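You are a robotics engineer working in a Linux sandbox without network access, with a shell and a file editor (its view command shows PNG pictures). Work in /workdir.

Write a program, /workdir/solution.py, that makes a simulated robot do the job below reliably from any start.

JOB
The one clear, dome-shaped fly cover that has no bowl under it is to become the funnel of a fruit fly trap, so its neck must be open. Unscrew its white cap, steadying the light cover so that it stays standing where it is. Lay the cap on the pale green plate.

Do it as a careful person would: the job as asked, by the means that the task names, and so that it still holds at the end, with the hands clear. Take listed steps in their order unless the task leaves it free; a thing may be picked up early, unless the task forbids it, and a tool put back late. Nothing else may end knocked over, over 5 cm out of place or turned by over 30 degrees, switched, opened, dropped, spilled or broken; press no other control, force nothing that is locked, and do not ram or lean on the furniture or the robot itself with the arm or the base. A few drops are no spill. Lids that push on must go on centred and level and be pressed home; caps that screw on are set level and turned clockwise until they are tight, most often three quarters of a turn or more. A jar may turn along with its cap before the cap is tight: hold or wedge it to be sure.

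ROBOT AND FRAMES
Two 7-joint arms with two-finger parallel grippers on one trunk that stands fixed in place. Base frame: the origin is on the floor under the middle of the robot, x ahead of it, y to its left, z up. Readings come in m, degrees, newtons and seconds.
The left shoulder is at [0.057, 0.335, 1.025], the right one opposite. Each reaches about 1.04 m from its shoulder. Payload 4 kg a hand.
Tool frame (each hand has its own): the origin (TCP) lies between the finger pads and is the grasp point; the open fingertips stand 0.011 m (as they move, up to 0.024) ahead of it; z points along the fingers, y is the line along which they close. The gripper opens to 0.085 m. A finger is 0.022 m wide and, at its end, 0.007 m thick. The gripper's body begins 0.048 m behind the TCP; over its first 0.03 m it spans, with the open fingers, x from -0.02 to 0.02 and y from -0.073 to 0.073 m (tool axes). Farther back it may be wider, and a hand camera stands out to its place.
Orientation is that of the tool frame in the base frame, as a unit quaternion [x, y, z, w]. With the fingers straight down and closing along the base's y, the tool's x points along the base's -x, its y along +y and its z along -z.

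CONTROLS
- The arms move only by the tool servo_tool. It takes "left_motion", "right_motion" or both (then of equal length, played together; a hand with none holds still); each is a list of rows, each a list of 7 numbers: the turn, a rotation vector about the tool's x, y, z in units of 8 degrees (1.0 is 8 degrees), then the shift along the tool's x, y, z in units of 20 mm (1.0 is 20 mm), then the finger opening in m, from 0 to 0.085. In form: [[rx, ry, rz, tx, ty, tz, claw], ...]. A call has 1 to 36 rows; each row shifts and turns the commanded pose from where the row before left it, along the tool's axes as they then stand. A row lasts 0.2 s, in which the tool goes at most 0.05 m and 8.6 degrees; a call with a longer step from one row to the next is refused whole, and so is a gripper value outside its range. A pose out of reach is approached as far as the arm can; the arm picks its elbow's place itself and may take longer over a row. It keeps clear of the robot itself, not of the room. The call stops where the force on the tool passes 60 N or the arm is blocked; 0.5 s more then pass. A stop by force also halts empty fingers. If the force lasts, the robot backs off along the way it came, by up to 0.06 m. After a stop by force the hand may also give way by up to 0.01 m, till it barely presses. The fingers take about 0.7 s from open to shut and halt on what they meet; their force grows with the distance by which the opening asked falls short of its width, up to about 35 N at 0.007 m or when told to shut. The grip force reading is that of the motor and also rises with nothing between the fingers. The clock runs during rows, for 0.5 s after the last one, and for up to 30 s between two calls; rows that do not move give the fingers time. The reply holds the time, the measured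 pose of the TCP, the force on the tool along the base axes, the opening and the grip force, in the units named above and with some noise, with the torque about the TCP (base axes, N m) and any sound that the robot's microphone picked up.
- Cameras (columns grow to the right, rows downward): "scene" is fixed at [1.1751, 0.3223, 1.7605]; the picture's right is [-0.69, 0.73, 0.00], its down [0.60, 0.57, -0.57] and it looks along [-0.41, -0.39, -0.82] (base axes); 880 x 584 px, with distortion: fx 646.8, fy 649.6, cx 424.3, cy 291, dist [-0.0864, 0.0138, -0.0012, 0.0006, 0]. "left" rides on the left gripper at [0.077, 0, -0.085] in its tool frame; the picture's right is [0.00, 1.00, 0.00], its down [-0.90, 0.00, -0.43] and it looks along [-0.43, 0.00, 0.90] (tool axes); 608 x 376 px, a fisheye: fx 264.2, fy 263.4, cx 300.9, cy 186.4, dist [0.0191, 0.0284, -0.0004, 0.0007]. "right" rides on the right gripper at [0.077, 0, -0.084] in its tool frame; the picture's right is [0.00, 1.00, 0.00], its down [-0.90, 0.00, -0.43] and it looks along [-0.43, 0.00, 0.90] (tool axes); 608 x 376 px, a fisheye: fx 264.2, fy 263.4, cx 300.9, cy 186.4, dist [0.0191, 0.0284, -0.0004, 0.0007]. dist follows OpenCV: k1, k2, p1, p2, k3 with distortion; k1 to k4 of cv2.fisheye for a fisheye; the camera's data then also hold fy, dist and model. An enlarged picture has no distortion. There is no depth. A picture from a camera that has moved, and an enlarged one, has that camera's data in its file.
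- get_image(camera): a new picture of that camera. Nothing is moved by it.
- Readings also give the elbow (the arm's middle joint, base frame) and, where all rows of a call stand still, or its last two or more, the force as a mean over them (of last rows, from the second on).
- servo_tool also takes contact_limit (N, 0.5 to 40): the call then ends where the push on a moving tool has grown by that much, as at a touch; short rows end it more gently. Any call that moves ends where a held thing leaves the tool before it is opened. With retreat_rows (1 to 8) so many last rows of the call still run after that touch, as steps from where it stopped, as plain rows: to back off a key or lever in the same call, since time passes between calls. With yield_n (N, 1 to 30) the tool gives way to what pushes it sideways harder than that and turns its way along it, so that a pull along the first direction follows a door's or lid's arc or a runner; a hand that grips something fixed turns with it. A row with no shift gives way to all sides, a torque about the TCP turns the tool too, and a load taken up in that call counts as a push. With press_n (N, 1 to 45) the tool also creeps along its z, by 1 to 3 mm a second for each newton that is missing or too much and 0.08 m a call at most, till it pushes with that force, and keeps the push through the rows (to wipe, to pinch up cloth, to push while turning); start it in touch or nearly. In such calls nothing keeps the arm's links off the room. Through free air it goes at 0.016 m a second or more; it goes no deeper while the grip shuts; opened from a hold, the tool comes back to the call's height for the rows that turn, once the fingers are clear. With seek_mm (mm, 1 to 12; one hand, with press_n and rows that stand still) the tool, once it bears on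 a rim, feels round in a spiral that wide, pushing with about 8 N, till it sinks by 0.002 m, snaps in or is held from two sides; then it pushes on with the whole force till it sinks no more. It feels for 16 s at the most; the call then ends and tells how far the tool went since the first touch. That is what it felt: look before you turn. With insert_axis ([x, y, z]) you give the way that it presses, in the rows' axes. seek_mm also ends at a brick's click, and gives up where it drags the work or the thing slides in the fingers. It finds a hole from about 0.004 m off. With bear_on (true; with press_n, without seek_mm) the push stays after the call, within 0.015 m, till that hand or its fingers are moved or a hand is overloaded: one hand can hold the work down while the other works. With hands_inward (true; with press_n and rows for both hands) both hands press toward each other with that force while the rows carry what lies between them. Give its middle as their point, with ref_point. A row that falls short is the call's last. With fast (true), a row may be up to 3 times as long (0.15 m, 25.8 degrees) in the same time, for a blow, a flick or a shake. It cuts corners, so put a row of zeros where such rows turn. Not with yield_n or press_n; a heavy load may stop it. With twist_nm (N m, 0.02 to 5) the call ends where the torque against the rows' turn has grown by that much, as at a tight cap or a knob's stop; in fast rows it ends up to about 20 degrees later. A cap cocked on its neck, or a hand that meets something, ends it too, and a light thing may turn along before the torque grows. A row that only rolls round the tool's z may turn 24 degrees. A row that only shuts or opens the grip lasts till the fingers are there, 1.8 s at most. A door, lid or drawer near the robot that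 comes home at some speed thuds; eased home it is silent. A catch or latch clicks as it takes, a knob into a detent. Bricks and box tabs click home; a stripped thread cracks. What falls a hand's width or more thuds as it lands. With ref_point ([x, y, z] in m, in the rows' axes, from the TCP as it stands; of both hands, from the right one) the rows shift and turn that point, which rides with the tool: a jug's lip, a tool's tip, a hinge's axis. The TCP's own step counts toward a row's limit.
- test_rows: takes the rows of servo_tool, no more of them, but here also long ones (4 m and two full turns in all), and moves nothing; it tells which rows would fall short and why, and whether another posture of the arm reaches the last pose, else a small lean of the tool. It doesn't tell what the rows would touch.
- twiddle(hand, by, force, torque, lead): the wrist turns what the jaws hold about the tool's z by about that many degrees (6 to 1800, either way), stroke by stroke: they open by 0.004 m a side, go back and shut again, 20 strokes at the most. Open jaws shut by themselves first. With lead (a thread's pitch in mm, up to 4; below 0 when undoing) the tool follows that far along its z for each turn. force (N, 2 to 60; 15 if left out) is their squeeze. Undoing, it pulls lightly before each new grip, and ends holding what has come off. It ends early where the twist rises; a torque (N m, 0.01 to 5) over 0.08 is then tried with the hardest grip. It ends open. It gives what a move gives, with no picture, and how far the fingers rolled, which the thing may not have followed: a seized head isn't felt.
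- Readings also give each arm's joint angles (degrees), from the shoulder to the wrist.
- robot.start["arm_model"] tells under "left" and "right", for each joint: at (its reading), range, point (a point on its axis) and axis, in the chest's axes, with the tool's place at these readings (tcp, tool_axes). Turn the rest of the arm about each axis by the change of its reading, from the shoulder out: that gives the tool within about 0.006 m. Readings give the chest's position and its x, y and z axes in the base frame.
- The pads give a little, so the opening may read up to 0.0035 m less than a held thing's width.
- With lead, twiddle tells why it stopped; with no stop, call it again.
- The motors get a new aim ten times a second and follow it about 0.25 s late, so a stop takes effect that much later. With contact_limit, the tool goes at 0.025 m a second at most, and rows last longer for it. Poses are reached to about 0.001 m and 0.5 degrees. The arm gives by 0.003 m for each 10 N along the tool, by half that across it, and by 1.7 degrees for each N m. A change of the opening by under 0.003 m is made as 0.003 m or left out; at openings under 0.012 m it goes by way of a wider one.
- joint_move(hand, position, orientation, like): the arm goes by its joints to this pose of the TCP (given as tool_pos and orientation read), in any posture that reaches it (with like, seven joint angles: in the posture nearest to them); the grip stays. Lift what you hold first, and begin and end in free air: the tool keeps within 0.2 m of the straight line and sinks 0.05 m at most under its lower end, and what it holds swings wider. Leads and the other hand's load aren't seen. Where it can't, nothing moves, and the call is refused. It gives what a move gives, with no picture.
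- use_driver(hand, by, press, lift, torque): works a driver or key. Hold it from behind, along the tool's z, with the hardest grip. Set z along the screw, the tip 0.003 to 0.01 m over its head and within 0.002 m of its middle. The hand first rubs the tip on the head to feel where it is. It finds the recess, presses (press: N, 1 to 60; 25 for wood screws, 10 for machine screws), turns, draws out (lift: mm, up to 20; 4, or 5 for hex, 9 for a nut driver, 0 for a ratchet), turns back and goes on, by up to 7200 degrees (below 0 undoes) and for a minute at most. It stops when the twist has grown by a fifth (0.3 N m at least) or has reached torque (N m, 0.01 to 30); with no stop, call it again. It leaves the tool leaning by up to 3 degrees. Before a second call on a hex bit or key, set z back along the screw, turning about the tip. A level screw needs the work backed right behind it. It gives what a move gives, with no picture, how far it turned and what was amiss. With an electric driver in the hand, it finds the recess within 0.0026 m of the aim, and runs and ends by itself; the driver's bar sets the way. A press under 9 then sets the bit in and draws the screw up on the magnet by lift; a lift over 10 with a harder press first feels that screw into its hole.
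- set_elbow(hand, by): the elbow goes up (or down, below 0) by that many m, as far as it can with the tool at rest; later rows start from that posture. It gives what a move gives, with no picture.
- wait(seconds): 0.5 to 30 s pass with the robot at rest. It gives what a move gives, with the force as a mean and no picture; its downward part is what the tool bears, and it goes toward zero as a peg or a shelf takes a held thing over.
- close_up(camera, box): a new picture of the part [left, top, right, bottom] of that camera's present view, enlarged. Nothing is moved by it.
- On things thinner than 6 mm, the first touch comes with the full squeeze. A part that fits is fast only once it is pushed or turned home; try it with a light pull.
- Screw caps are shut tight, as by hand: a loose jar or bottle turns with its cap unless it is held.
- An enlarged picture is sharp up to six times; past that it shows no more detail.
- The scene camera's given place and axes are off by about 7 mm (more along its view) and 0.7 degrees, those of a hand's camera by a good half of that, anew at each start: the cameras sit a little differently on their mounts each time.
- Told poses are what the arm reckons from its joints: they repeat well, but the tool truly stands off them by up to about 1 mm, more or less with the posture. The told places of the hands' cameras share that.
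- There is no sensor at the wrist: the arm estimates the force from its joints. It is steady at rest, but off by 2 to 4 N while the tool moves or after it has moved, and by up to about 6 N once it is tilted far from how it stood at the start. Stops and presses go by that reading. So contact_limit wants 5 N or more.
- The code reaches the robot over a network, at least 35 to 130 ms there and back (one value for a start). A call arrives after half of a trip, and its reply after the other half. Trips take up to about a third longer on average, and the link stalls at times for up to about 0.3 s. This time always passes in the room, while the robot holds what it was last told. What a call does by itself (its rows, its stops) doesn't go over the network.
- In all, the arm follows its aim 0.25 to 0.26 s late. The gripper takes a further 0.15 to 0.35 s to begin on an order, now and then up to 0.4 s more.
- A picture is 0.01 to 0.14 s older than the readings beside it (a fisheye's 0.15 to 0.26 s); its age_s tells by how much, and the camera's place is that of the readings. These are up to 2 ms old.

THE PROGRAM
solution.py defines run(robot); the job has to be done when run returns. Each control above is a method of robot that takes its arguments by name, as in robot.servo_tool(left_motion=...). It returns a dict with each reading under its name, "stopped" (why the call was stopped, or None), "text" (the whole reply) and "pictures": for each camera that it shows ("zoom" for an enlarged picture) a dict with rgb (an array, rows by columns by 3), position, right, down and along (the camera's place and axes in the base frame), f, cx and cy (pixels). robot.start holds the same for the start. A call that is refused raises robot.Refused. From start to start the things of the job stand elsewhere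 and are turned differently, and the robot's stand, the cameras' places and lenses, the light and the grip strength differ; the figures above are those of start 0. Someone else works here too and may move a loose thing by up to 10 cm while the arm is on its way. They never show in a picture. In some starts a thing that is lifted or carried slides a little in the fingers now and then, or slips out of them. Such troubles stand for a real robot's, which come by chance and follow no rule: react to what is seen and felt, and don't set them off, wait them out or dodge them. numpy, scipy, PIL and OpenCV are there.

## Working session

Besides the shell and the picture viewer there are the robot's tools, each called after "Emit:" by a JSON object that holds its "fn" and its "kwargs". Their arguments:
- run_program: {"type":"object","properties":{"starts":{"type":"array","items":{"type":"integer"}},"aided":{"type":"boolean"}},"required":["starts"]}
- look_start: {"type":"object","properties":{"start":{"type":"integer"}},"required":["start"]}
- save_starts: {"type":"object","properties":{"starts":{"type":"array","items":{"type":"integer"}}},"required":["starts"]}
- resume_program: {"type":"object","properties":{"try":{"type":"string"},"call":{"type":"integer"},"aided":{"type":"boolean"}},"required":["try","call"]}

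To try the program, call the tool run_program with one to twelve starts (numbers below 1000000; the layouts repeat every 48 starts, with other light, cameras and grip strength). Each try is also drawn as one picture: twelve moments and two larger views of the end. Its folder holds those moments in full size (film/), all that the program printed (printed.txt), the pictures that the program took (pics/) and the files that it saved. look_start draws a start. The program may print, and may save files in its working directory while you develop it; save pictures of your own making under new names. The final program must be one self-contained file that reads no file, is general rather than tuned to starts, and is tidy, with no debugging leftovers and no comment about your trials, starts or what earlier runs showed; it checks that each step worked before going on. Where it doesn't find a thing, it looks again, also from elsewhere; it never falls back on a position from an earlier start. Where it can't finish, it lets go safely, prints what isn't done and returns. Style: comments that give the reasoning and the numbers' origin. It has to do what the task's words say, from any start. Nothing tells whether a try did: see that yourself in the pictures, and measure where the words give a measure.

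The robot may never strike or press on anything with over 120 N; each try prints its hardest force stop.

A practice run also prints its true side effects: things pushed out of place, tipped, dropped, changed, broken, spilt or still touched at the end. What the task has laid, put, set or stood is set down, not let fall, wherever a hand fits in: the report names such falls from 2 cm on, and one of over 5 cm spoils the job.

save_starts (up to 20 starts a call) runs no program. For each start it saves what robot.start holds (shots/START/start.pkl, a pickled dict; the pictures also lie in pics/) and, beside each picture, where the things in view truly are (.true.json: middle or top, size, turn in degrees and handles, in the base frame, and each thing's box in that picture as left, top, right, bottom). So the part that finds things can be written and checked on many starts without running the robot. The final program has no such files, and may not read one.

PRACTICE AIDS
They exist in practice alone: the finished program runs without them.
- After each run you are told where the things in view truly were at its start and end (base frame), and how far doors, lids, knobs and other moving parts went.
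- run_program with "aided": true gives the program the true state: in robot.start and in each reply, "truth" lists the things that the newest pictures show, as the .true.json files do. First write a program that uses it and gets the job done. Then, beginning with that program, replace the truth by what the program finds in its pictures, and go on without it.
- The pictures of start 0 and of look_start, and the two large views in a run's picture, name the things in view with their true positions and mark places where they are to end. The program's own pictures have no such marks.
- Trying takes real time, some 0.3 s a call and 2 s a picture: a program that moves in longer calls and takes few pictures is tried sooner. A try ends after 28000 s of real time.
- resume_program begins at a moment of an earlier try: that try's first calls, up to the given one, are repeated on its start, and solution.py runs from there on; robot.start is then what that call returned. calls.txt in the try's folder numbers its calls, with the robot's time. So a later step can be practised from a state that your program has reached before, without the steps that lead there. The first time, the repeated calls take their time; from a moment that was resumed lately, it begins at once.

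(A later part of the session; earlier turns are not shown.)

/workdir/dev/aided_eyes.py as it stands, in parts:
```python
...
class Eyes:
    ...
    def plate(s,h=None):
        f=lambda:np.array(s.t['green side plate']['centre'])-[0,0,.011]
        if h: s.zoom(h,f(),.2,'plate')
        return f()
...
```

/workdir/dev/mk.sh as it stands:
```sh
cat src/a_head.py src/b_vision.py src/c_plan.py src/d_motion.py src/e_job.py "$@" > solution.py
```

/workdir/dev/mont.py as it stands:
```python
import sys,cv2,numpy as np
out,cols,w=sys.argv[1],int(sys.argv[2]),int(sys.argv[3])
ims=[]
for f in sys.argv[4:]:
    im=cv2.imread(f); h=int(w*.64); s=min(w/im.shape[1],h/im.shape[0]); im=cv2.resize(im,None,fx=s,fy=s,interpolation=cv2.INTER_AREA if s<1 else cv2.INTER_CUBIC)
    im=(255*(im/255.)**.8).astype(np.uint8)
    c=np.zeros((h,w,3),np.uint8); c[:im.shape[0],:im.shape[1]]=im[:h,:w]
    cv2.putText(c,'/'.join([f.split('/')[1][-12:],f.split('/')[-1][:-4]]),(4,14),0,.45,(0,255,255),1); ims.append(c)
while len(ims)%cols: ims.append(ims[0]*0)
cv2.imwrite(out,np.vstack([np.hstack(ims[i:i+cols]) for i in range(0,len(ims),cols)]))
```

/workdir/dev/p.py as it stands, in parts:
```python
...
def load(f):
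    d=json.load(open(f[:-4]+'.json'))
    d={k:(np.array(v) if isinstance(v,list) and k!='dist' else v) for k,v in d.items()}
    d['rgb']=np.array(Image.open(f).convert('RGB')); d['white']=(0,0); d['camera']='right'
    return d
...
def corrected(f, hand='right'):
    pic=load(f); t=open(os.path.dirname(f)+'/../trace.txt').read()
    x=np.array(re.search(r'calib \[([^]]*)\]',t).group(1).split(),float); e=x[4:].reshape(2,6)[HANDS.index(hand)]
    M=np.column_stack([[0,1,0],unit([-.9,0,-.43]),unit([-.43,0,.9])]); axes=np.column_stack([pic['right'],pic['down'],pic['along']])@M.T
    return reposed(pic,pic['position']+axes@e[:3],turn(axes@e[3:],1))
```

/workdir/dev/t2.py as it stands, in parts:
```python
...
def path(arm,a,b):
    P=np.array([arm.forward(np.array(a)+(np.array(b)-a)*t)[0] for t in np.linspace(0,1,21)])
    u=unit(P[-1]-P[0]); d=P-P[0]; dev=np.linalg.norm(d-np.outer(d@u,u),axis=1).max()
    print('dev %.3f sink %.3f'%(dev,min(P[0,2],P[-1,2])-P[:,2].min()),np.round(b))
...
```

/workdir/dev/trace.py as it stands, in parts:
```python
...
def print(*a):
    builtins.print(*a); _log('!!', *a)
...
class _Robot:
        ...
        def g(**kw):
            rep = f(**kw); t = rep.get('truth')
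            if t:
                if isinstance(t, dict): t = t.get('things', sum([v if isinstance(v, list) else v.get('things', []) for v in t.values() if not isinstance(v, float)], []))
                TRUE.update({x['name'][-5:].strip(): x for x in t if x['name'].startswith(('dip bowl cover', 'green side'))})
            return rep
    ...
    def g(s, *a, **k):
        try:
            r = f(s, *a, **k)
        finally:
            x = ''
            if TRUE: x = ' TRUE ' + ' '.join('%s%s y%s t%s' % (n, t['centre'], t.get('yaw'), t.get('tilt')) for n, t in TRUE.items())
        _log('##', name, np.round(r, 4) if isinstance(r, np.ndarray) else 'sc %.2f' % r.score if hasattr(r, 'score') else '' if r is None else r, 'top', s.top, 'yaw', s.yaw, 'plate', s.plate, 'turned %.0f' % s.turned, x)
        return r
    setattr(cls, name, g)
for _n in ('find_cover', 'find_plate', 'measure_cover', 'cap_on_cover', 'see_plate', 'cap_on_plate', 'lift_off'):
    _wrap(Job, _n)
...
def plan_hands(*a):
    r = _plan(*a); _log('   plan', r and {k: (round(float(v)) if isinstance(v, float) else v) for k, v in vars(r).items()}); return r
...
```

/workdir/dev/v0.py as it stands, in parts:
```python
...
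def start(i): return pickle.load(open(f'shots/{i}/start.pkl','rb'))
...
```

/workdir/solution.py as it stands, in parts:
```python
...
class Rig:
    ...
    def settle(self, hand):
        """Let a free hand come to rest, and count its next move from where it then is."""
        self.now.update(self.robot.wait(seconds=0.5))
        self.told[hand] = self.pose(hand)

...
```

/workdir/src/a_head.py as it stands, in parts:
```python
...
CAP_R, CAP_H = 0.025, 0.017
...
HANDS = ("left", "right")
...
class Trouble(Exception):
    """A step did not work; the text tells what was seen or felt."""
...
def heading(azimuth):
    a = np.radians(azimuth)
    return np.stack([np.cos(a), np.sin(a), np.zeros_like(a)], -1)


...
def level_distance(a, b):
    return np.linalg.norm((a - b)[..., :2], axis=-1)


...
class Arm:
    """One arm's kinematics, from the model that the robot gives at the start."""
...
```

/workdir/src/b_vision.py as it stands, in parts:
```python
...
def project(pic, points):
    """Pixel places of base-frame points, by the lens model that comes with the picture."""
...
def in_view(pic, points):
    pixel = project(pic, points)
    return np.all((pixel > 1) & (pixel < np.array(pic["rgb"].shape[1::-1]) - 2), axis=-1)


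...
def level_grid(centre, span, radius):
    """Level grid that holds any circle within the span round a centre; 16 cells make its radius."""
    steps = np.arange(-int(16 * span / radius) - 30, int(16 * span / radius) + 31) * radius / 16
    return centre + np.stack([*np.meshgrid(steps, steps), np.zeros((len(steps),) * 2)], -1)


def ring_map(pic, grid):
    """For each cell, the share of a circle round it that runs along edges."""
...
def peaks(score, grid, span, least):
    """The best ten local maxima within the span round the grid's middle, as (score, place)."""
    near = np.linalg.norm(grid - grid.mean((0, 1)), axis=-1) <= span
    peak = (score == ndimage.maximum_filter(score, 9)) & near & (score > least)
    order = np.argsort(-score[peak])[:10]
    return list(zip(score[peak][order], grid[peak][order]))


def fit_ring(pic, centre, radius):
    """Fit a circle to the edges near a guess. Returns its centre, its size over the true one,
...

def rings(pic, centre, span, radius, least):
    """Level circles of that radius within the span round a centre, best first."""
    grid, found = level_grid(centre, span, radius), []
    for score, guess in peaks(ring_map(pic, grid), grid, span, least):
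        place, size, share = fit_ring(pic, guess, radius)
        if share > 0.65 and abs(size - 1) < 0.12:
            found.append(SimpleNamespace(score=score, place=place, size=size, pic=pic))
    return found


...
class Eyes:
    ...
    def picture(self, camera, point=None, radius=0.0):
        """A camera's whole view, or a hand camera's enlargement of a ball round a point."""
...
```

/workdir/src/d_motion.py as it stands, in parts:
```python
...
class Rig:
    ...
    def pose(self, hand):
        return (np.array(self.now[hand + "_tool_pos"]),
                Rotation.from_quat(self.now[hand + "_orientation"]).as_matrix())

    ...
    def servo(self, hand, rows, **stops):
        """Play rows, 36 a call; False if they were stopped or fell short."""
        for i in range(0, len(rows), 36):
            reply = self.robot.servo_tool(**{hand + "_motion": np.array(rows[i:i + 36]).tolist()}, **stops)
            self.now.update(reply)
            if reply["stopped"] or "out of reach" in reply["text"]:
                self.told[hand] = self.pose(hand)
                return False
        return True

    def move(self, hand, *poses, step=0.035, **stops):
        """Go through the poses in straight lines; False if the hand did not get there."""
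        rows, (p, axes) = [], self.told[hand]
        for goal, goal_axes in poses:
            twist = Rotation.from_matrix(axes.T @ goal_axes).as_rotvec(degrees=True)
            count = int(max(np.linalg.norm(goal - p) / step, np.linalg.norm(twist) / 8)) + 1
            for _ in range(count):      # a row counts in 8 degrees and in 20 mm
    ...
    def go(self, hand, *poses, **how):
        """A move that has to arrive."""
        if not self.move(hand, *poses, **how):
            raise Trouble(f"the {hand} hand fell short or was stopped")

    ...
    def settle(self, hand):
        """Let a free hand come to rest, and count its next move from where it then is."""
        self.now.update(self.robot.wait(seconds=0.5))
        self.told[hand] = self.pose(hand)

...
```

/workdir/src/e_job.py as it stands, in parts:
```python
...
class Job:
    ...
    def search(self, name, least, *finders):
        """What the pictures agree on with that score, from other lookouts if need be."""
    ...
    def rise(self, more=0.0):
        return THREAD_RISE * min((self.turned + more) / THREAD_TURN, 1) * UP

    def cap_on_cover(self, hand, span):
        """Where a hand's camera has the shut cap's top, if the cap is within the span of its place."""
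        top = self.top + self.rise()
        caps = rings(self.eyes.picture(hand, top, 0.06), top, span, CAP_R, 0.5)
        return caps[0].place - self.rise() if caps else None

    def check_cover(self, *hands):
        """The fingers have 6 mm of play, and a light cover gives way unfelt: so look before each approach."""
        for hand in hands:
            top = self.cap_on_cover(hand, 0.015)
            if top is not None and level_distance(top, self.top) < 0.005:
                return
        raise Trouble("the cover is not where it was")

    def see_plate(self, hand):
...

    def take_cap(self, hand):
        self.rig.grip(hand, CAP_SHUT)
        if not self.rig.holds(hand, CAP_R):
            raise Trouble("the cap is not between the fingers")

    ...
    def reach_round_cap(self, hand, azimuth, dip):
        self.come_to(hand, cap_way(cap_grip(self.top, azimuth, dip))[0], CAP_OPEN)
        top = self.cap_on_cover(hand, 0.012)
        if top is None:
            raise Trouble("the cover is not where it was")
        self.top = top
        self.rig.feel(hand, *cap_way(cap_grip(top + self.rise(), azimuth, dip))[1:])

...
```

```bash
cd /workdir && sed -n 17,25p runs/023_start1089/trace.txt | cut -c1-150; ls runs/023_start1089/pics/*.png | sed -n '14,40p' | xargs -n1 basename | tr '\n' ' '; cat dev/p.py; grep -c . runs/023_start1089/calls.txt; sed -n '38,52p' runs/023_start1089/calls.txt | cut -c1-150
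```

```text
   plan {'merit': 149, 'holder': 'right', 'turner': 'left', 'spot': (0.068, -0.008), 'azimuth': 39, 'dip': 60, 'first': -63, 'last': -11}
jm t75 r p[ 0.803 -0.092  1.03 ] e[0. 0. 0.] 0.0 F[-0.5 -0.3  2.4] w0.0852 q[  8  52   6  95  38 -66  74] gap386 
mv t77 r p[ 0.803 -0.092  0.994] e[-0.3 -0.1 -0.6] 0.0 F[ 1.5 -0.5  2.3] w0.0192 q[  8  56   6  94  37 -68  76] gap399 oF [-0.2  0.  -1.1] oz 1.1503  
## cap_on_cover [0.8135 0.0041 0.8996] top [0.8133 0.0044 0.8996] yaw 313.0 plate [ 1.047  -0.17    0.7496] turned 0 
mv t84 r p[ 0.803 -0.091  0.874] e[ 0.   0.2 -0.7] 0.0 F[-1.2  0.7  3.1] w0.0192 q[  8  70   5  90  34 -76  82] gap457 oF [-0.2  0.  -1.1] oz 1.1503  
## cap_on_cover  top [0.8133 0.0044 0.8996] yaw 313.0 plate [ 1.047  -0.17    0.7496] turned 0 
## cap_on_cover  top [0.8133 0.0044 0.8996] yaw 313.0 plate [ 1.047  -0.17    0.7496] turned 0 
!! Trouble: the cover is not where it was.
gr t88 r p[ 0.803 -0.091  0.874] e[0. 0. 0.] 0.0 F[-1.1  0.7  3.1] w0.0192 q[  8  70   5  90  34 -76  82] gap457 oF [-0.3  0.  -1.1] oz 1.1503   
039_zoom.png 042_scene.png 044_left.png 046_right.png 051_zoom.png 055_zoom.png 057_zoom.png 062_scene.png 064_left.png 066_right.png 069_zoom.png 073_zoom.png 076_zoom.png 080_zoom.png 084_zoom.png 087_zoom.png 091_zoom.png 094_zoom.png 097_scene.png 099_left.png 101_right.png 106_zoom.png 110_zoom.png 117_zoom.png 125_zoom.png 132_zoom.png 139_zoom.png import json,sys,glob,os
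from PIL import Image
exec(''.join(open(f'/workdir/src/{f}.py').read() for f in ('a_head','b_vision','c_plan')))
np.set_printoptions(precision=4,suppress=True,linewidth=200)
def load(f):
    d=json.load(open(f[:-4]+'.json'))
    d={k:(np.array(v) if isinstance(v,list) and k!='dist' else v) for k,v in d.items()}
    d['rgb']=np.array(Image.open(f).convert('RGB')); d['white']=(0,0); d['camera']='right'
    return d
import re
def corrected(f, hand='right'):
    pic=load(f); t=open(os.path.dirname(f)+'/../trace.txt').read()
    x=np.array(re.search(r'calib \[([^]]*)\]',t).group(1).split(),float); e=x[4:].reshape(2,6)[HANDS.index(hand)]
    M=np.column_stack([[0,1,0],unit([-.9,0,-.43]),unit([-.43,0,.9])]); axes=np.column_stack([pic['right'],pic['down'],pic['along']])@M.T
    return reposed(pic,pic['position']+axes@e[:3],turn(axes@e[3:],1))
176
38 77.1 s servo_tool
39 78.2 s wait
40 78.3 s close_up
41 84.0 s servo_tool
42 85.3 s wait
43 85.4 s close_up
44 86.6 s wait
45 86.7 s close_up
46 87.6 s servo_tool
47 90.2 s servo_tool
48 94.9 s joint_move
49 95.0 s get_image
50 96.2 s wait
51 96.3 s get_image
52 97.5 s wait
```

```bash
cd /workdir && python - <<'E'
import glob,re,numpy as np
# check_cover misses: cap_on_cover without a result, before the loop is held
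for d in sorted(glob.glob('runs/02[1234]_start*')):
    try: L=open(d+'/trace.txt').read().split('\n')
    except: continue
    s=''
    for l in L:
        if l.startswith('   plan'): s+='|'
        if l.startswith('## cap_on_cover'): s+= '.' if l.startswith('## cap_on_cover [') else 'X'
    if 'X' in s: print(d[-4:], s)
E
grep -n "def settle" -A4 src_aided/*.py | head
```

```text
1063 |..X|..X|..X|..X|..X|.........
1068 |..X|..X|..X|..X|..X|..X|..X|..X|..X|..X|..X|..X
1089 |.XX|.........
```

```bash
cd /workdir && d=runs/023_start1089/pics && python dev/mont.py /tmp/m.png 4 400 $d/051_zoom.png $d/055_zoom.png $d/057_zoom.png $d/110_zoom.png && python - <<'E'
exec(open('dev/p.py').read())
top=np.array([0.8133,0.0044,0.8996])
for n,h in (('051','left'),('055','left'),('057','right'),('110','left')):
    pic=corrected(f'runs/023_start1089/pics/{n}_zoom.png',h)
    grid=level_grid(top,0.015,CAP_R)
    print(n,pic['rgb'].shape,[(round(s,2),g[:2].round(4),[np.round(v,3) for v in fit_ring(pic,g,CAP_R)]) for s,g in peaks(ring_map(pic,grid),grid,0.015,0.2)])
E
```

```text
051 (608, 608, 3) [(np.float32(0.86), array([0.8133, 0.0044]), [array([0.814, 0.004, 0.9  ]), np.float64(1.012), np.float64(0.711)])]
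055 (608, 608, 3) [(np.float32(0.8), array([0.8133, 0.0028]), [array([0.813, 0.004, 0.9  ]), np.float64(1.032), np.float64(0.622)])]
057 (608, 608, 3) [(np.float32(0.48), array([0.8149, 0.0044]), [array([0.815, 0.006, 0.9  ]), np.float64(1.017), np.float64(0.6)])]
110 (608, 608, 3) [(np.float32(0.81), array([0.8133, 0.0044]), [array([0.813, 0.005, 0.9  ]), np.float64(1.036), np.float64(0.589)])]
```

View /tmp/m.png

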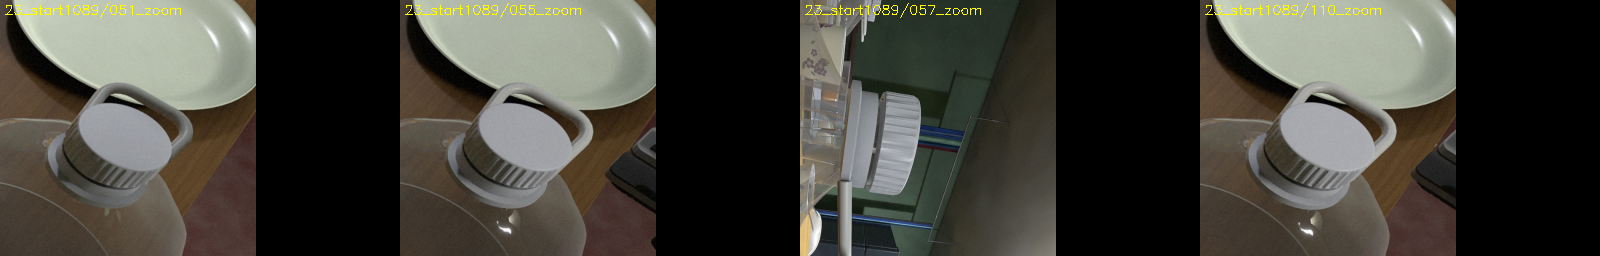

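```bash
cd /workdir && cat > dev/r3.py <<'E'
exec(open('/workdir/dev/p.py').read())
from multiprocessing import Pool
def one(d):
    t=open(d+'/trace.txt').read()
    m=re.search(r"## find_plate +top \[([^]]*)\].*\n   plan \{.*'turner': '(\w+)'",t)
    if not m or 'plan None' in t: return None
    top=np.array(m[1].split(),float); hand=m[2]
    fs=sorted(glob.glob(d+'/pics/*.png')); sc=[i for i,f in enumerate(fs) if 'scene' in f and int(os.path.basename(f)[:3])>0]
    out=[]
    zs=[f for f in fs[sc[1]:sc[2]] if 'zoom' in f]
    for f in zs:
        pic=corrected(f,hand)
        if not in_view(pic,top) or np.linalg.norm(project(pic,top)-304)>200: continue
        grid=level_grid(top,0.015,CAP_R)
        ps=peaks(ring_map(pic,grid),grid,0.015,0.2)
        if not ps: out.append((0,0,0,0)); continue
        s,g=ps[0]; p,sz,sh=fit_ring(pic,g,CAP_R)
        # shifted guesses: what a moved cover would give
        worst=0
        for a in range(0,360,90):
            t2=top+0.03*heading(float(a)); grid=level_grid(t2,0.015,CAP_R)
            for s2,g2 in peaks(ring_map(pic,grid),grid,0.015,0.5):
                p2,sz2,sh2=fit_ring(pic,g2,CAP_R)
                if abs(sz2-1)<0.12 and level_distance(p2,top)>0.008: worst=max(worst,sh2)
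        out.append((s,sh,level_distance(p,top)*1e3,worst))
    return d[-4:],np.array(out)
with Pool(6) as P:
    for r in P.map(one,sorted(glob.glob('/workdir/runs/02[234]_start*'))):
        if r: n,o=r; print(n,'look',o[:2,0].round(2),o[:2,1].round(2),o[:2,2].round(1),'near min',o[2:,0].min().round(2),o[2:,1].min().round(2),'false',o[:,3].max().round(2))
E
python dev/r3.py
```

```text
1063 look [0.88 0.88] [0.98 0.98] [0.2 0.3] near min 0.75 0.88 false 0.0
1064 look [0.82 0.82] [1. 1.] [1.5 1.6] near min 0.76 0.89 false 0.0
1065 look [0.86 0.84] [0.97 0.98] [0.3 0.3] near min 0.72 0.87 false 0.4
1068 look [0.84 0.84] [0.94 0.94] [0.1 0.1] near min 0.74 0.88 false 0.0
1069 look [0.86 0.85] [0.92 0.89] [0.4 0.4] near min 0.71 0.84 false 0.38
1071 look [0.92 0.92] [0.99 0.99] [0.6 0.6] near min 0.78 0.9 false 0.0
1072 look [0.8  0.79] [0.93 0.93] [0.7 0.6] near min 0.74 0.83 false 0.0
1073 look [0.87 0.86] [0.94 0.97] [0.7 0.8] near min 0.74 0.91 false 0.0
1074 look [0.74 0.74] [0.99 0.96] [0.4 0.7] near min 0.71 0.87 false 0.58
1075 look [0.85 0.85] [0.97 0.96] [1.  0.9] near min 0.7 0.82 false 0.52
1076 look [0.88 0.87] [1.   0.99] [0.9 0.9] near min 0.79 0.87 false 0.0
1077 look [0.9  0.91] [0.98 0.98] [1. 1.] near min 0.84 0.97 false 0.0
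1078 look [0.89 0.89] [0.99 0.99] [0.5 0.4] near min 0.78 0.88 false 0.0
1079 look [0.83 0.82] [0.96 0.97] [0.9 0.9] near min 0.68 0.92 false 0.0
1080 look [0.85 0.85] [0.99 0.98] [0.4 0.3] near min 0.76 0.92 false 0.48
1081 look [0.84 0.83] [0.98 0.94] [0.8 0.8] near min 0.77 0.87 false 0.56
1082 look [0.84 0.84] [0.99 0.99] [0.4 0.4] near min 0.77 0.96 false 0.56
1083 look [0.84 0.84] [0.92 0.92] [0.9 1. ] near min 0.73 0.91 false 0.0
1084 look [0.79 0.79] [0.93 0.92] [0.4 0.5] near min 0.68 0.87 false 0.0
1085 look [0.6  0.59] [0.76 0.73] [0.2 0.2] near min 0.79 0.89 false 0.0
1086 look [0.79 0.77] [0.94 0.91] [0.6 0.7] near min 0.71 0.89 false 0.0
1087 look [0.87 0.85] [0.97 0.93] [0.5 0.4] near min 0.8 0.92 false 0.0
1088 look [0.89 0.86] [0.88 0.96] [1.1 1.1] near min 0.72 0.8 false 0.0
1089 look [0.86 0.8 ] [0.71 0.62] [0.4 0.2] near min 0.22 0.37 false 0.0
1090 look [0.84 0.85] [0.99 0.94] [0.3 0.3] near min 0.79 0.83 false 0.48
1091 look [0.9 0.9] [0.97 0.97] [1.2 1.2] near min 0.75 0.92 false 0.0
1092 look [0.8  0.81] [1.   0.99] [0.6 0.6] near min 0.72 0.93 false 0.0
1094 look [0.88 0.86] [0.99 1.  ] [0.9 1. ] near min 0.73 0.84 false 0.0
1095 look [0.89 0.91] [1. 1.] [0.9 0.9] near min 0.8 0.82 false 0.0
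1096 look [0.86 0.86] [1.   0.96] [1.  0.9] near min 0.81 0.87 false 0.49
1097 look [0.84 0.84] [0.94 0.94] [0.8 0.8] near min 0.68 0.87 false 0.41
1098 look [0.85 0.89] [0.97 0.98] [1.1 1. ] near min 0.76 0.88 false 0.0
1099 look [0.89 0.89] [0.97 0.97] [1.2 1. ] near min 0.8 0.98 false 0.0
1100 look [0.85 0.84] [0.91 0.93] [0.7 0.7] near min 0.69 0.9 false 0.0
1101 look [0.82 0.81] [0.9  0.93] [1.1 1. ] near min 0.71 0.87 false 0.0
```

```bash
cd /workdir && ls dev shots | head -120 | tr '\n' ' '; cat dev/dry.py | head -60; python - <<'E'
import json,glob
f=sorted(glob.glob('shots/0/pics/*scene.true.json'))
print(f); d=json.load(open(f[0]))
t=d['things'] if isinstance(d,dict) else d
for x in t: print({k:v for k,v in x.items() if k in('name','centre','yaw','size')})
E
```

```text
dev: aided_eyes.py base.py capviews.pkl col.py dry.py e1.py e2.py e3.py e4.py e5.py e6.py hand.py io_.py k1.py kin.py logm.py m0.jpg m1.jpg m2.jpg m3.jpg m4.jpg m5.jpg m6.jpg m7.jpg mk.sh mka.sh mont.py p.py prof.py prof2.py r1.py r2.py r3.py reach.py spots0.pkl spots1.pkl summ.py t0.py t1.py t2.py t3.py tplan.py tplan2.py trace.py v.jpg v0.py v1.py v2.py v3.py v4.py v5.py v6.py v7.py v8.py v9.py views.pkl x1.py  shots: 0 1 10 11 12 13 14 15 16 17 18 19 2 20 21 22 23 24 25 26 27 28 29 3 30 31 32 33 34 35 36 37 38 39 4 40 41 42 43 44 45 46 47 5 6 7 8 9 # dry run against an ideal robot: least clearances per step
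import pickle,json,sys,inspect,io,contextlib,time
exec(''.join(open(f'src/{f}.py').read() for f in ('a_head','b_vision','c_plan','d_motion','e_job')))
def truth(i):
    return {x['name']:x for x in json.load(open(f'shots/{i}/pics/000_scene.true.json'))['things']}
def balls(rig,h): return placed(hand_shape({0:.007,CAP_SHUT:.05}.get(rig.opening[h],rig.opening[h])),rig.told[h])
def where():
    return [f'{f.function}' for f in inspect.stack(0)[2:16] if f.function not in('swing','go','move','feel','come_to','stand_by','picture','cap_on_cover')][0]
def bad(tag,k,v): W['bad'][(tag,k)]=min(v,W['bad'].get((tag,k),1))
def picture(s,cam,point=None,radius=0):
    if cam=='scene': return dict(camera=cam,position=np.array([1,0,2.]))
    p,R=s.rig.told[cam]; lens=reposed(s.mount[cam],p+R@s.mount[cam]['position'],R)
    if point is not None:
        if not in_view(lens,circle(point,.025)).all(): bad(where(),'view',-1)
        if radius<.2:
            ray=np.c_[np.linspace(lens['position'],point,60)[10:],np.linspace(0,.025,60)[10:]]
            g=gap(ray,balls(s.rig,HANDS[cam=='left']))
            if g<-.003: bad(where(),'hid',g)
    return dict(camera=cam,position=lens['position'])
Eyes.picture=picture; Eyes.calibrate=lambda s,x:W['top']
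F=lambda pic,p,**k:[SimpleNamespace(score=1.5,place=p,pic=pic,**k)]
def covers_in(pic,top,span,shut): return F(pic,W['top'],shut=shut,white=(0,0),loop=1.*(np.arange(360)==round(W['yaw'])%360)) if shut==('cap' not in W) else []
is_empty=lambda c:True
is_wood=lambda pic,p:np.ones(3)
plates_in=lambda pic,c,s:F(pic,W['plate'],brightness=5)
caps_in=lambda pic,c,s,b=0:F(pic,W['cap']) if level_distance(W['cap'],c)<s else []
rings=lambda pic,c,*a:F(pic,at_height(W['top'],c[2]))
def note(rig,h,poses,tag):
    ob=balls(rig,HANDS[h=='left']); sh=hand_shape({0:.007,CAP_SHUT:.05}.get(rig.opening[h],rig.opening[h])); J=tag[-1]=='J'
    for p in poses:
        bl=placed(sh,p); lo=bl[bl[:,2]<W['top'][2]-.02] if rig.opening[h]==CAP_SHUT else bl
        for k,v,lim in (('hand',gap(bl,ob),.02 if J else .005),('dome',gap_to_dome(lo,W['top']) if len(lo) else 1,.03 if J else .002),('slack',1 if J else rig.arms[h].slack(p),.0004),('table',gap_to_plate(bl,W['plate']),-.001)):
            if v<lim: bad(tag,k,v)
def move(s,h,*poses,**kw):
    tag=where()
    for b in poses:
        a=s.told[h]; rv=Rotation.from_matrix(b[1]@a[1].T).as_rotvec(degrees=True)
        note(s,h,[(a[0]+t*(b[0]-a[0]),turn(rv,t)@a[1]) for t in np.linspace(0,1,int(np.linalg.norm(b[0]-a[0])/.02)+2)],tag); s.told[h]=b
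    W['q'].pop(h,0)
    if tag=='nudge' and s.opening[h]==0 and len(poses)>2: W['cap']=W['plate']+[0.02,0,.021]
    return True
_swing=Rig.swing
def swing(s,h,p,*a):
    W['rig']=s
    if h not in W['q']: W['q'][h]=s.arms[h].posture(s.told[h])
    s.now[h+'_joint angles']=list(W['q'][h]); _swing(s,h,p,*a)
def joint_move(hand,position,orientation,like):
    s=W['rig']; h=hand; arm=s.arms[h]; p=np.array(position),Rotation.from_quat(orientation).as_matrix(); q0=W['q'][h]
    f=least_squares(lambda q:np.r_[arm.forward(q)[0]-p[0],.2*Rotation.from_matrix(arm.forward(q)[1]@p[1].T).as_rotvec(),1e-5*(q-like)],np.clip(like,arm.range[:,0]+.1,arm.range[:,1]-.1),bounds=arm.range.T,x_scale=50); q1=f.x
    way=[arm.forward(q) for q in np.linspace(q0,q1,14)]; tag=where()+'J'
    if np.linalg.norm(way[-1][0]-p[0])>.003: bad(tag,'ik',-1)
    P=np.array([w[0] for w in way]); sink=P[:,2].min()-min(P[0,2],P[-1,2]); dev=cdist(P,np.linspace(P[0],P[-1],50)).min(1).max()
    if sink<-.04 or dev>.16: W['log'].append('R'); raise KeyError
    note(s,h,way,tag); s.told[h]=p; W['q'][h]=q1
    return {'stopped':None,h+'_joint angles':list(q1)}
def grip(s,h,w):
    p,R=s.told[h]
    if w==CAP_OPEN and where()=='set_down': W['cap']=p+R@W['held']; W['log'].append('put %.0f'%(level_distance(W['cap'],W['plate'])*1e3))
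    if w==CAP_SHUT: W['held']=((W['cap'] if 'cap' in W else W['top']+[0,0,.003])-p)@R; W['R']=R
    s.opening[h]=w; s.now[h+'_width']={0:.007,CAP_SHUT:.05}.get(w,w)
['shots/0/pics/000_scene.true.json']
{'name': 'dip bowl cover', 'centre': [0.936, 0.078, 0.823], 'size': [0.156, 0.152, 0.147], 'yaw': -148.0}
{'name': 'green side plate', 'centre': [1.085, -0.231, 0.761], 'size': [0.202, 0.202, 0.022], 'yaw': -113.0}
```

```bash
cd /workdir && sed -n 60,100p dev/dry.py; cat > dev/cov.py <<'E'
import pickle,json,sys
exec(''.join(open(f'src/{f}.py').read() for f in ('a_head','b_vision','c_plan')))
from multiprocessing import Pool
def one(i):
    T={x['name']:x for x in json.load(open(f'shots/{i}/pics/000_scene.true.json'))['things']}
    st=pickle.load(open(f'shots/{i}/start.pkl','rb')); arms={h:Arm(st,h) for h in HANDS}
    c,p=T['dip bowl cover'],T['green side plate']
    top0=np.array(c['centre']); plate=np.array(p['centre']); plate[2]-=.011; top0[2]=plate[2]+.15; yaw=c['yaw']+YAW0
    rng=np.random.default_rng(i); out=[]
    for k in range(6):
        d=rng.uniform(.04,.1)*heading(rng.uniform(0,360)); top=top0+d
        if level_distance(top,plate)<.19: continue
        r='X'
        for a in sorted([*range(-24,25,6)],key=abs):
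            if plan_hands(arms,top,yaw+a,plate): r='.' if a==0 else 't'; break
        out.append((r,top[:2].round(2).tolist(),round(yaw%360)))
    return i,out
YAW0=float(sys.argv[1])
if __name__=='__main__':
    with Pool() as P: R=P.map(one,range(48))
    allr=[o for i,x in R for o in x]
    print({k:sum(o[0]==k for o in allr) for k in '.tX'})
    print([(i,*o[1:]) for i,x in R for o in x if o[0]=='X'])
E
nproc
```

```text
    s.opening[h]=w; s.now[h+'_width']={0:.007,CAP_SHUT:.05}.get(w,w)
Rig.move,Rig.swing,Rig.grip=move,swing,grip
_pose=Rig.pose
Rig.pose=lambda s,h:s.told[h] if hasattr(s,'told') else _pose(s,h)
_tc=Job.turn_cover
def tc(s):
    _tc(s); h=nearer_hand(s.arms,s.top); a=azimuth_of(s.rig.told[h][1][:,2])-azimuth_of(W['R'][:,2]); W['yaw']+=a-1*np.sign(a); W['log'].append('turn %.0f'%a)
Job.turn_cover=tc
rng=np.random.default_rng(int(sys.argv[3]) if len(sys.argv)>3 else 0)
for i in (range(int(sys.argv[1]),48,2) if sys.argv[1] in '01' else eval(sys.argv[1])):
    s=pickle.load(open(f'shots/{i}/start.pkl','rb')); t=truth(i); t0=time.time()
    W=dict(top=np.r_[t['dip bowl cover']['centre'][:2],.9],yaw=t['dip bowl cover']['yaw'],plate=np.r_[t['green side plate']['centre'][:2],.75],bad={},log=[],q={h:np.array(s[h+'_joint angles']) for h in HANDS})
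    if len(sys.argv)>2:
        while True:
            top=W['top']+rng.uniform(.05,.1)*heading(rng.uniform(0,360))
            if level_distance(top,W['plate'])>.19: break
        W['top']=top; W['log'].append(str(top[:2].round(2)))
    out=io.StringIO()
    with contextlib.redirect_stdout(out): run(SimpleNamespace(start=s,Refused=KeyError,joint_move=joint_move))
    o=out.getvalue().split('\n')
    print(i,'%.0fs'%(time.time()-t0),o[0][:60] if o[0][:4]!='Done' else '',o[-2][:4],*W['log'][:9],*['%s %s %.0f;'%(*k,v*1e3) for k,v in W['bad'].items()],flush=True)
2
```

```bash
cd /workdir && rm dev/cov.py && (python dev/dry.py 0 m 11 > /tmp/d0.txt & python dev/dry.py 1 m 12 > /tmp/d1.txt; wait) ; cat /tmp/d0.txt /tmp/d1.txt | sort -n | cut -c1-190
```

```text
0 5s  Done [0.88 0.08] R put 32
1 19s  Done [ 1.02 -0.14] R turn 24 R turn 11 R put 86
2 4s  Done [ 0.95 -0.08] put 34
3 5s  Done [0.8  0.18] put 638 put 46
4 3s  Done [ 0.84 -0.06] R put 59 R
5 5s  Done [0.8  0.12] put 671 put 20
6 5s  Done [ 0.89 -0.01] R put 526 R put 20
7 5s  Done [ 0.91 -0.06] R put 20
8 3s  Done [0.74 0.05] put 22
9 5s  Done [0.79 0.11] put 30
10 4s  Done [ 0.63 -0.04] R put 20
11 5s  Done [0.67 0.14] put 528 put 20
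12 4s  Done [0.81 0.16] put 32
13 5s  Done [0.74 0.06] put 588 put 20
14 18s Trouble: there is no room to push the cap off the plate's ri Done [ 0.97 -0.17] R R turn 24 R turn 8 R put 74
15 5s  Done [0.8  0.03] put 22
16 5s  Done [ 0.84 -0.04] put 508 put 28
17 112s Trouble: the cover stands where the two hands don't get at i Not  [ 1.03 -0.05]
18 4s  Done [0.67 0.18] put 20
19 5s  Done [0.82 0.12] put 560 put 20
20 4s  Done [0.83 0.09] R put 20
21 5s  Done [ 0.92 -0.07] put 20
22 4s  Done [ 0.75 -0.11] put 34
23 3s  Done [0.78 0.08] R put 40 R
24 4s  Done [0.68 0.04] put 728 put 63
25 4s  Done [0.81 0.03] put 497 put 20
26 5s  Done [ 0.96 -0.15] put 42
27 5s  Done [ 0.74 -0.03] put 20
28 4s  Done [0.81 0.16] put 20
29 4s  Done [0.7 0.2] put 670 put 20
30 6s  Done [0.96 0.19] R R put 459 put 20
31 4s  Done [ 0.75 -0.07] R put 20 R
32 5s  Done [ 0.84 -0.05] put 400 put 20
33 5s  Done [0.84 0.09] put 484 put 20
34 4s  Done [0.83 0.13] put 531 put 20
35 4s  Done [ 0.96 -0.  ] R put 451 R put 24
36 4s  Done [0.77 0.22] R put 28
37 9s  Done [0.92 0.07] turn 20 R put 80 R
38 5s  Done [0.68 0.19] put 718 put 20
39 5s  Done [0.76 0.05] put 627 put 38
40 5s  Done [0.78 0.12] put 621 put 20
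41 3s  Done [0.79 0.  ] R put 28 R
42 6s  Done [0.67 0.11] put 815 put 63
43 4s  Done [0.8  0.05] put 643 put 78
44 4s  Done [ 0.77 -0.01] R put 59 R
45 4s  Done [ 0.76 -0.03] R put 20 R
46 3s  Done [0.83 0.13] put 671 put 86
47 5s  Done [ 0.77 -0.17] put 444 put 20 carry hand 4;
```

```bash
cd /workdir && for b in $(ls runs | cut -d_ -f1 | sort -u); do d=$(ls -d runs/${b}_* | head -1); echo "$b $(ls -d runs/${b}_* | wc -l) $(grep -c 'count its next move' $d/solution.py) $(grep -c 'def settle' $d/solution.py) $(ls $d | grep -c trace)"; done | tr '\n' ';'; echo; python - <<'E'
import glob,re,numpy as np
# after an opening grip with a big error: what is the error of the next move?
for f in sorted(glob.glob('runs/*/trace.txt')):
    reb='count its next move' in open(f.replace('trace.txt','solution.py')).read()
    L=[l for l in open(f) if l[:2] in('mv','gr') and re.search(r' e\[',l)]
    E=[np.array(re.search(r' e\[(.*?)\]',l)[1].split(),float) for l in L]
    W=[float(re.search(r' w(-?[\d.]+)',l)[1]) for l in L]
    n=0
    for i in range(2,len(L)-1):
        if L[i][:2]=='gr' and W[i]>.058 and W[i-1]<.053 and np.linalg.norm(E[i]-E[i-3])>4 and n<1:
            print(f[5:18],'rebase' if reb else 'plain','before',E[i-3],'held',E[i-1],'open',E[i],'next',E[i+1]); n+=1
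E
```

```text
004 1 0 0 0;005 1 0 0 0;006 1 0 0 0;007 1 0 0 0;008 1 0 0 0;009 1 0 0 0;010 1 0 0 0;011 1 0 0 0;012 4 0 0 0;013 1 0 0 0;014 4 0 0 0;015 1 0 0 0;016 12 0 0 1;017 2 1 1 1;018 6 1 1 1;019 3 1 1 1;020 3 1 1 1;021 12 1 1 1;022 12 1 1 1;023 12 1 1 1;024 12 1 1 1;
016_start105/ plain before [-0.3  0.6 -0.4] held [-3.9  3.6  0.4] open [-3.7  3.5  0.4] next [-0.6  0.3 -0.1]
016_start96/t plain before [ 0.2 -1.2  0.4] held [-2.4  4.1  0.9] open [-3.   5.8  1.3] next [-0.6 -0.4  1. ]
018_start1009 rebase before [ 0.8 -0.8 -5.9] held [-0.4 -0.1  4.2] open [-0.1  0.7  4.6] next [-0.   0.6  5.1]
019_start1025 rebase before [-0.1 -0.2 -6.1] held [0. 0. 0.] open [ 0.   0.2 -0.2] next [-0.4  0.8 -0.7]
019_start1031 rebase before [-0.6 -0.6 -4.7] held [-0.1 -0.1  1.5] open [ 0.5 -0.8 -0.4] next [-1.2  0.5 -0.2]
021_start1056 rebase before [-1.2 -0.9  3.2] held [ 0.3  0.4 -0.2] open [ 0.3  0.4 -0.3] next [ 0.3  0.4 -0.2]
022_start1065 rebase before [ 0.4 -0.9 -0.2] held [-3.3  2.4 -0.8] open [-3.   2.4 -0.7] next [ 2.9 -2.6  0. ]
022_start1071 rebase before [ 3.1 -3.5 -0.5] held [0.3 1.4 0.1] open [ 0.2  2.4 -0.3] next [ 2.9 -6.7 -0.5]
024_start1097 rebase before [-0.1  0.6 -1.1] held [ 2.3 -3.3  3.9] open [ 1.9 -5.   4.8] next [-1.9  5.2 -5.2]
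```

```bash
cd /workdir && python - <<'E'
import glob,re,numpy as np
for f in sorted(glob.glob('runs/016*/trace.txt')):
    L=[l for l in open(f) if l[:2] in('mv','gr') and re.search(r' e\[',l)]
    E=[np.array(re.search(r' e\[(.*?)\]',l)[1].split(),float) for l in L]
    print(f[5:18],''.join(str(min(9,int(np.linalg.norm(e)))) for e in E))
E
sed -n 14,34p runs/016_start96/trace.txt | cut -c1-170
```

```text
016_start100/ 11110111000001101011112221122222223332313222111222
016_start103/ 1211
016_start105/ 010000100000550545044403400430043023300210122112211221223300
016_start106/ 010000110010112122223322323233333333333555443411
016_start113/ 11110112001110100111111211133232223212211122211000011111110
016_start119/ 110001110021110011111122222222233333343111111210
016_start133/ 0011000000000000113112311222222122333332322231111121111200
016_start138/ 00010001101111001010010000110010010100112111100111015544444
016_start142/ 001101111111100000000000100010101111011121111000101022121212222
016_start143/ 00000000000101101110111000101111111101011121110001001100001
016_start96/t 11220100101046122122111111111112111111112222122222322222223454444300
016_start99/t 00110011000010111110010001111210121111121111110000110010020
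namespace(merit=np.float64(146.14984860021679), holder='left', turner='right', spot=(0.0636, -0.021), azimuth=np.float64(-21.05420054496454), dip=32, first=np.float64(20.
jm t42 l p[0.81  0.085 1.03 ] e[0. 0. 0.] 0.0 F[ 2 -2  0] w0.0624 q[ 20  46   7 100   8 -52  75] gap358
gr t43 l p[0.81  0.085 1.   ] e[-0.1  0.  -0.1] 0.2 F[ 2 -2  0] w0.0191 q[ 20  50   7 100   7 -56  75] gap367 oF [ 1 -1 -1]  
   TRUE ver[0.936, 0.078, 0.823] y-148.0 t0 ate[1.085, -0.231, 0.761] y-113.0 t0 cap[0.936, 0.078, 0.892] y-148.0 t0
mv t44 l p[0.811 0.085 0.882] e[ 0.5 -0.1  1.5] 0.4 F[ 2 -1 -2] w0.0191 q[ 21  65   7  96   4 -68  76] gap420 oF [ 1 -2 -1]  
   TRUE ver[0.936, 0.078, 0.823] y-148.0 t0 ate[1.085, -0.231, 0.761] y-113.0 t0 cap[0.936, 0.078, 0.892] y-148.0 t0
mv t46 l p[0.858 0.067 0.876] e[ 0.5 -0.3  0.1] 0.3 F[ 1 -1 -1] w0.0191 q[ 21  68   8  85   4 -60  75] gap426 oF [ 1 -2 -1]  
gr t47 l p[0.857 0.067 0.877] e[ 0.3 -0.3  0.6] 0.3 F[ 1 -1  0] w0.0073 q[ 21  68   8  86   4 -59  75] gap425 oF [ 0 -2 -1]  
jm t52 r p[0.881 0.04  1.03 ] e[0. 0. 0.] 0.0 F[ 2  1 -1] w0.0624 q[ 16  54  -8  50 -23  21  35] gap90
mv t53 r p[0.88  0.039 0.993] e[-0.4 -0.9  0.3] 0.3 F[1 1 1] w0.0624 q[ 16  56 -11  54 -23  16  37] gap56 oF [ 1 -1  0]  
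   TRUE ver[0.936, 0.078, 0.824] y-148.0 t0 ate[1.085, -0.231, 0.761] y-113.0 t0 cap[0.936, 0.078, 0.892] y-148.0 t0
mv t56 r p[0.929 0.073 0.905] e[-0.2 -0.2 -0.3] 0.2 F[1 1 0] w0.0620 q[ 19  72  -8  34 -22  19  34] gap10 oF [ 1 -1  0]  
mv t57 r p[0.929 0.074 0.906] e[ 0.2 -1.2  0.4] 0.3 F[ 0  0 -2] w0.0624 q[ 32  71  20  38 -23  16   4] gap9 oF [ 1 -1  0]  
gr t58 r p[0.928 0.075 0.906] e[-0.4 -0.4  0.5] 0.3 F[ 0  0 -2] w0.0502 q[ 32  71  20  38 -23  16   4] gap8 oF [ 1 -1  0]  
mv t60 r p[0.928 0.076 0.906] e[-2.4  4.1  0.9] 0.3 F[-2  4 -2] w0.0495 q[ 14  80 -20  16 -22  38  51] gap13 oF [ 4 -5  0]  
gr t62 r p[0.928 0.078 0.907] e[-3.   5.8  1.3] 0.2 F[ 1  0 -3] w0.0617 q[ 14  80 -21  16 -22  38  52] gap12 oF [ 2 -1  0]  
mv t64 r p[0.928 0.075 0.907] e[-0.6 -0.4  1. ] 0.1 F[-2  4 -2] w0.0624 q[ 31  71  18  38 -21  16   4] gap9 oF [ 2 -4  0]  
gr t65 r p[0.927 0.077 0.907] e[-1.9  1.5  1.2] 0.3 F[-2  4 -1] w0.0495 q[ 31  70  18  38 -21  15   4] gap7 oF [ 3 -5  0]  
mv t67 r p[0.929 0.072 0.907] e[-1.8  0.2  1. ] 0.3 F[-2  5  0] w0.0495 q[ 14  81 -23  15 -19  39  51] gap16 oF [ 4 -4  0]  
gr t68 r p[0.931 0.07  0.906] e[-0.1 -1.5 -0.2] 0.4 F[ 0  2 -2] w0.0627 q[ 14  81 -22  14 -19  40  51] gap14 oF [ 2 -1  0]  
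mv t70 r p[0.928 0.073 0.907] e[-0.4 -2.4  0.8] 0.3 F[2 0 0] w0.0627 q[ 31  70  17  38 -18  15   2] gap11 oF [ 1 -1  0]  
```

```bash
cd /workdir && cp -r src /tmp/src_before && python - <<'E'
import re
def sub(f,a,b):
    s=open(f).read(); assert s.count(a)==1,(f,a,s.count(a)); open(f,'w').write(s.replace(a,b))
sub('src/d_motion.py','''        self.told[hand] = self.pose(hand)

    def swing(''','''        self.told[hand] = self.pose(hand)

    def trim(self, hand):
        """Go the rest of the way where a free hand stands well over the arm's 1 mm off its pose."""
        goal = self.told[hand]
        if np.linalg.norm(self.pose(hand)[0] - goal[0]) > 0.0025:
            self.settle(hand)
            self.go(hand, goal)

    def swing(''')
sub('src/e_job.py','''    def take_cap(self, hand):
''','''    def take_cap(self, hand):
        self.rig.trim(hand)     # a hard stroke bends the arm by some mm, which outlast the grip
''')
sub('src/b_vision.py','''def rings(pic, centre, span, radius, least):
    """Level circles of that radius within the span round a centre, best first."""
''','''def rings(pic, centre, span, radius, least, least_share=0.65):
    """Level circles of that radius within the span round a centre, best first.

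    Edges that only happen to lie so make up 0.6 of a circle at the most.
    """
''')
sub('src/b_vision.py','if share > 0.65 and','if share > least_share and')
sub('src/e_job.py','''    def cap_on_cover(self, hand, span):
        """Where a hand's camera has the shut cap's top, if the cap is within the span of its place."""
        top = self.top + self.rise()
        caps = rings(self.eyes.picture(hand, top, 0.06), top, span, CAP_R, 0.5)
        return caps[0].place - self.rise() if caps else None

    def check_cover(self, *hands):
        """The fingers have 6 mm of play, and a light cover gives way unfelt: so look before each approach."""
        for hand in hands:
            top = self.cap_on_cover(hand, 0.015)
            if top is not None and level_distance(top, self.top) < 0.005:
                return
        raise Trouble("the cover is not where it was")
''','''    def cap_on_cover(self, hand):
        """Where a hand close over the cap sees its shut top; None if not within twice the fingers' play."""
        top = self.top + self.rise()
        caps = rings(self.eyes.picture(hand, top, 0.06), top, 0.012, CAP_R, 0.5)
        return caps[0].place - self.rise() if caps else None

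    def check_cover(self, *hands):
        """The fingers have 6 mm of play, and a light cover gives way unfelt: so look before going near.

        From afar the cap's near edge may be faint. Half of its round will do at the known place.
        """
        top = self.top + self.rise()
        for hand in hands:
            caps = rings(self.eyes.picture(hand, top, 0.06), top, 0.015, CAP_R, 0.4, least_share=0.45)
            if caps and level_distance(caps[0].place, top) < 0.005:
                return
        raise Trouble("the cover is not where it was")
''')
s=open('src/e_job.py').read(); print(s.count('self.cap_on_cover(hand, 0.012)')); open('src/e_job.py','w').write(s.replace('self.cap_on_cover(hand, 0.012)','self.cap_on_cover(hand)'))
E
sed -i 's/^rings=lambda pic,c,\*a:/rings=lambda pic,c,*a,**k:/' dev/dry.py
sed -i "s/'cap_on_cover', 'see_plate'/'cap_on_cover', 'check_cover', 'see_plate'/" dev/trace.py
awk 'length>108{print FILENAME":"FNR": "length": "$0}' src/*.py
```

```text
2
src/a_head.py:167: 111:     return np.interp(distance, (WELL_R, RIM_R, PLATE_R + 0.005, PLATE_R + 0.02), (WELL_H, PLATE_H, PLATE_H, 0))
src/b_vision.py:66: 109:     field = edge_field(shades(pic, grid, 0.5 * np.linalg.norm(grid[0, 1] - grid[0, 0]))) * in_view(pic, grid)
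src/b_vision.py:146: 114:     crossings = pic["position"] + rays[..., None, :] * ((heights - pic["position"][2]) / rays[..., 2:])[..., None]
src/b_vision.py:169: 111:         seen += np.real(ndimage.map_coordinates(field, [at.imag, at.real], order=1) * np.conj(normal) ** 2) / 2
src/b_vision.py:192: 110:     wood = is_wood(dict(cover.pic, white=cover.white), inside)[~hidden_by_cap(cover.pic, cover.place, inside)]
src/b_vision.py:230: 110:     return dict(pic, position=position, **{axis: rotation @ pic[axis] for axis in ("right", "down", "along")})
src/b_vision.py:254: 109:             half = min(lens["f"] * np.arctan(radius / np.linalg.norm(point - lens["position"])), size[1] / 2)
src/b_vision.py:275: 111:                 error = x[4:].reshape(2, 6)[HANDS.index(sight.pic["camera"])] - self.error[sight.pic["camera"]]
src/c_plan.py:196: 109:     """Hand and dip that take the cap off the table: the flattest grip of the hand nearer the plate first."""
src/e_job.py:61: 115:             best, score = max((agreed([find for pic in self.views for find in finder(pic)]) for finder in finders),
src/e_job.py:81: 121:         self.plate = self.search("the plate", 1.3, lambda pic: plates_in(pic, at_height(middle, self.table), span)).place
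src/e_job.py:84: 113:         """Look at the cap from near with both hands: this gives its place, the loop's and the table's height."""
src/e_job.py:104: 117:         self.yaw = float(np.argmax(ndimage.gaussian_filter1d(sum(sight.loop for sight in sights), 1.5, mode="wrap")))
src/e_job.py:258: 114:             return [cap_grip(self.top + self.rise() + share * shift, start + share * (end - start), plan.dip, out)
src/e_job.py:323: 117:         """Carry the cap to the plate till a look from there finds the plate under it; returns the pose to lay it."""
src/e_job.py:374: 117:         self.come_to(hand, backed(nudging_way(self.arms[hand], self.plate, cap, self.top)[0], 0.04, 0.05), PICK_OPEN)
```

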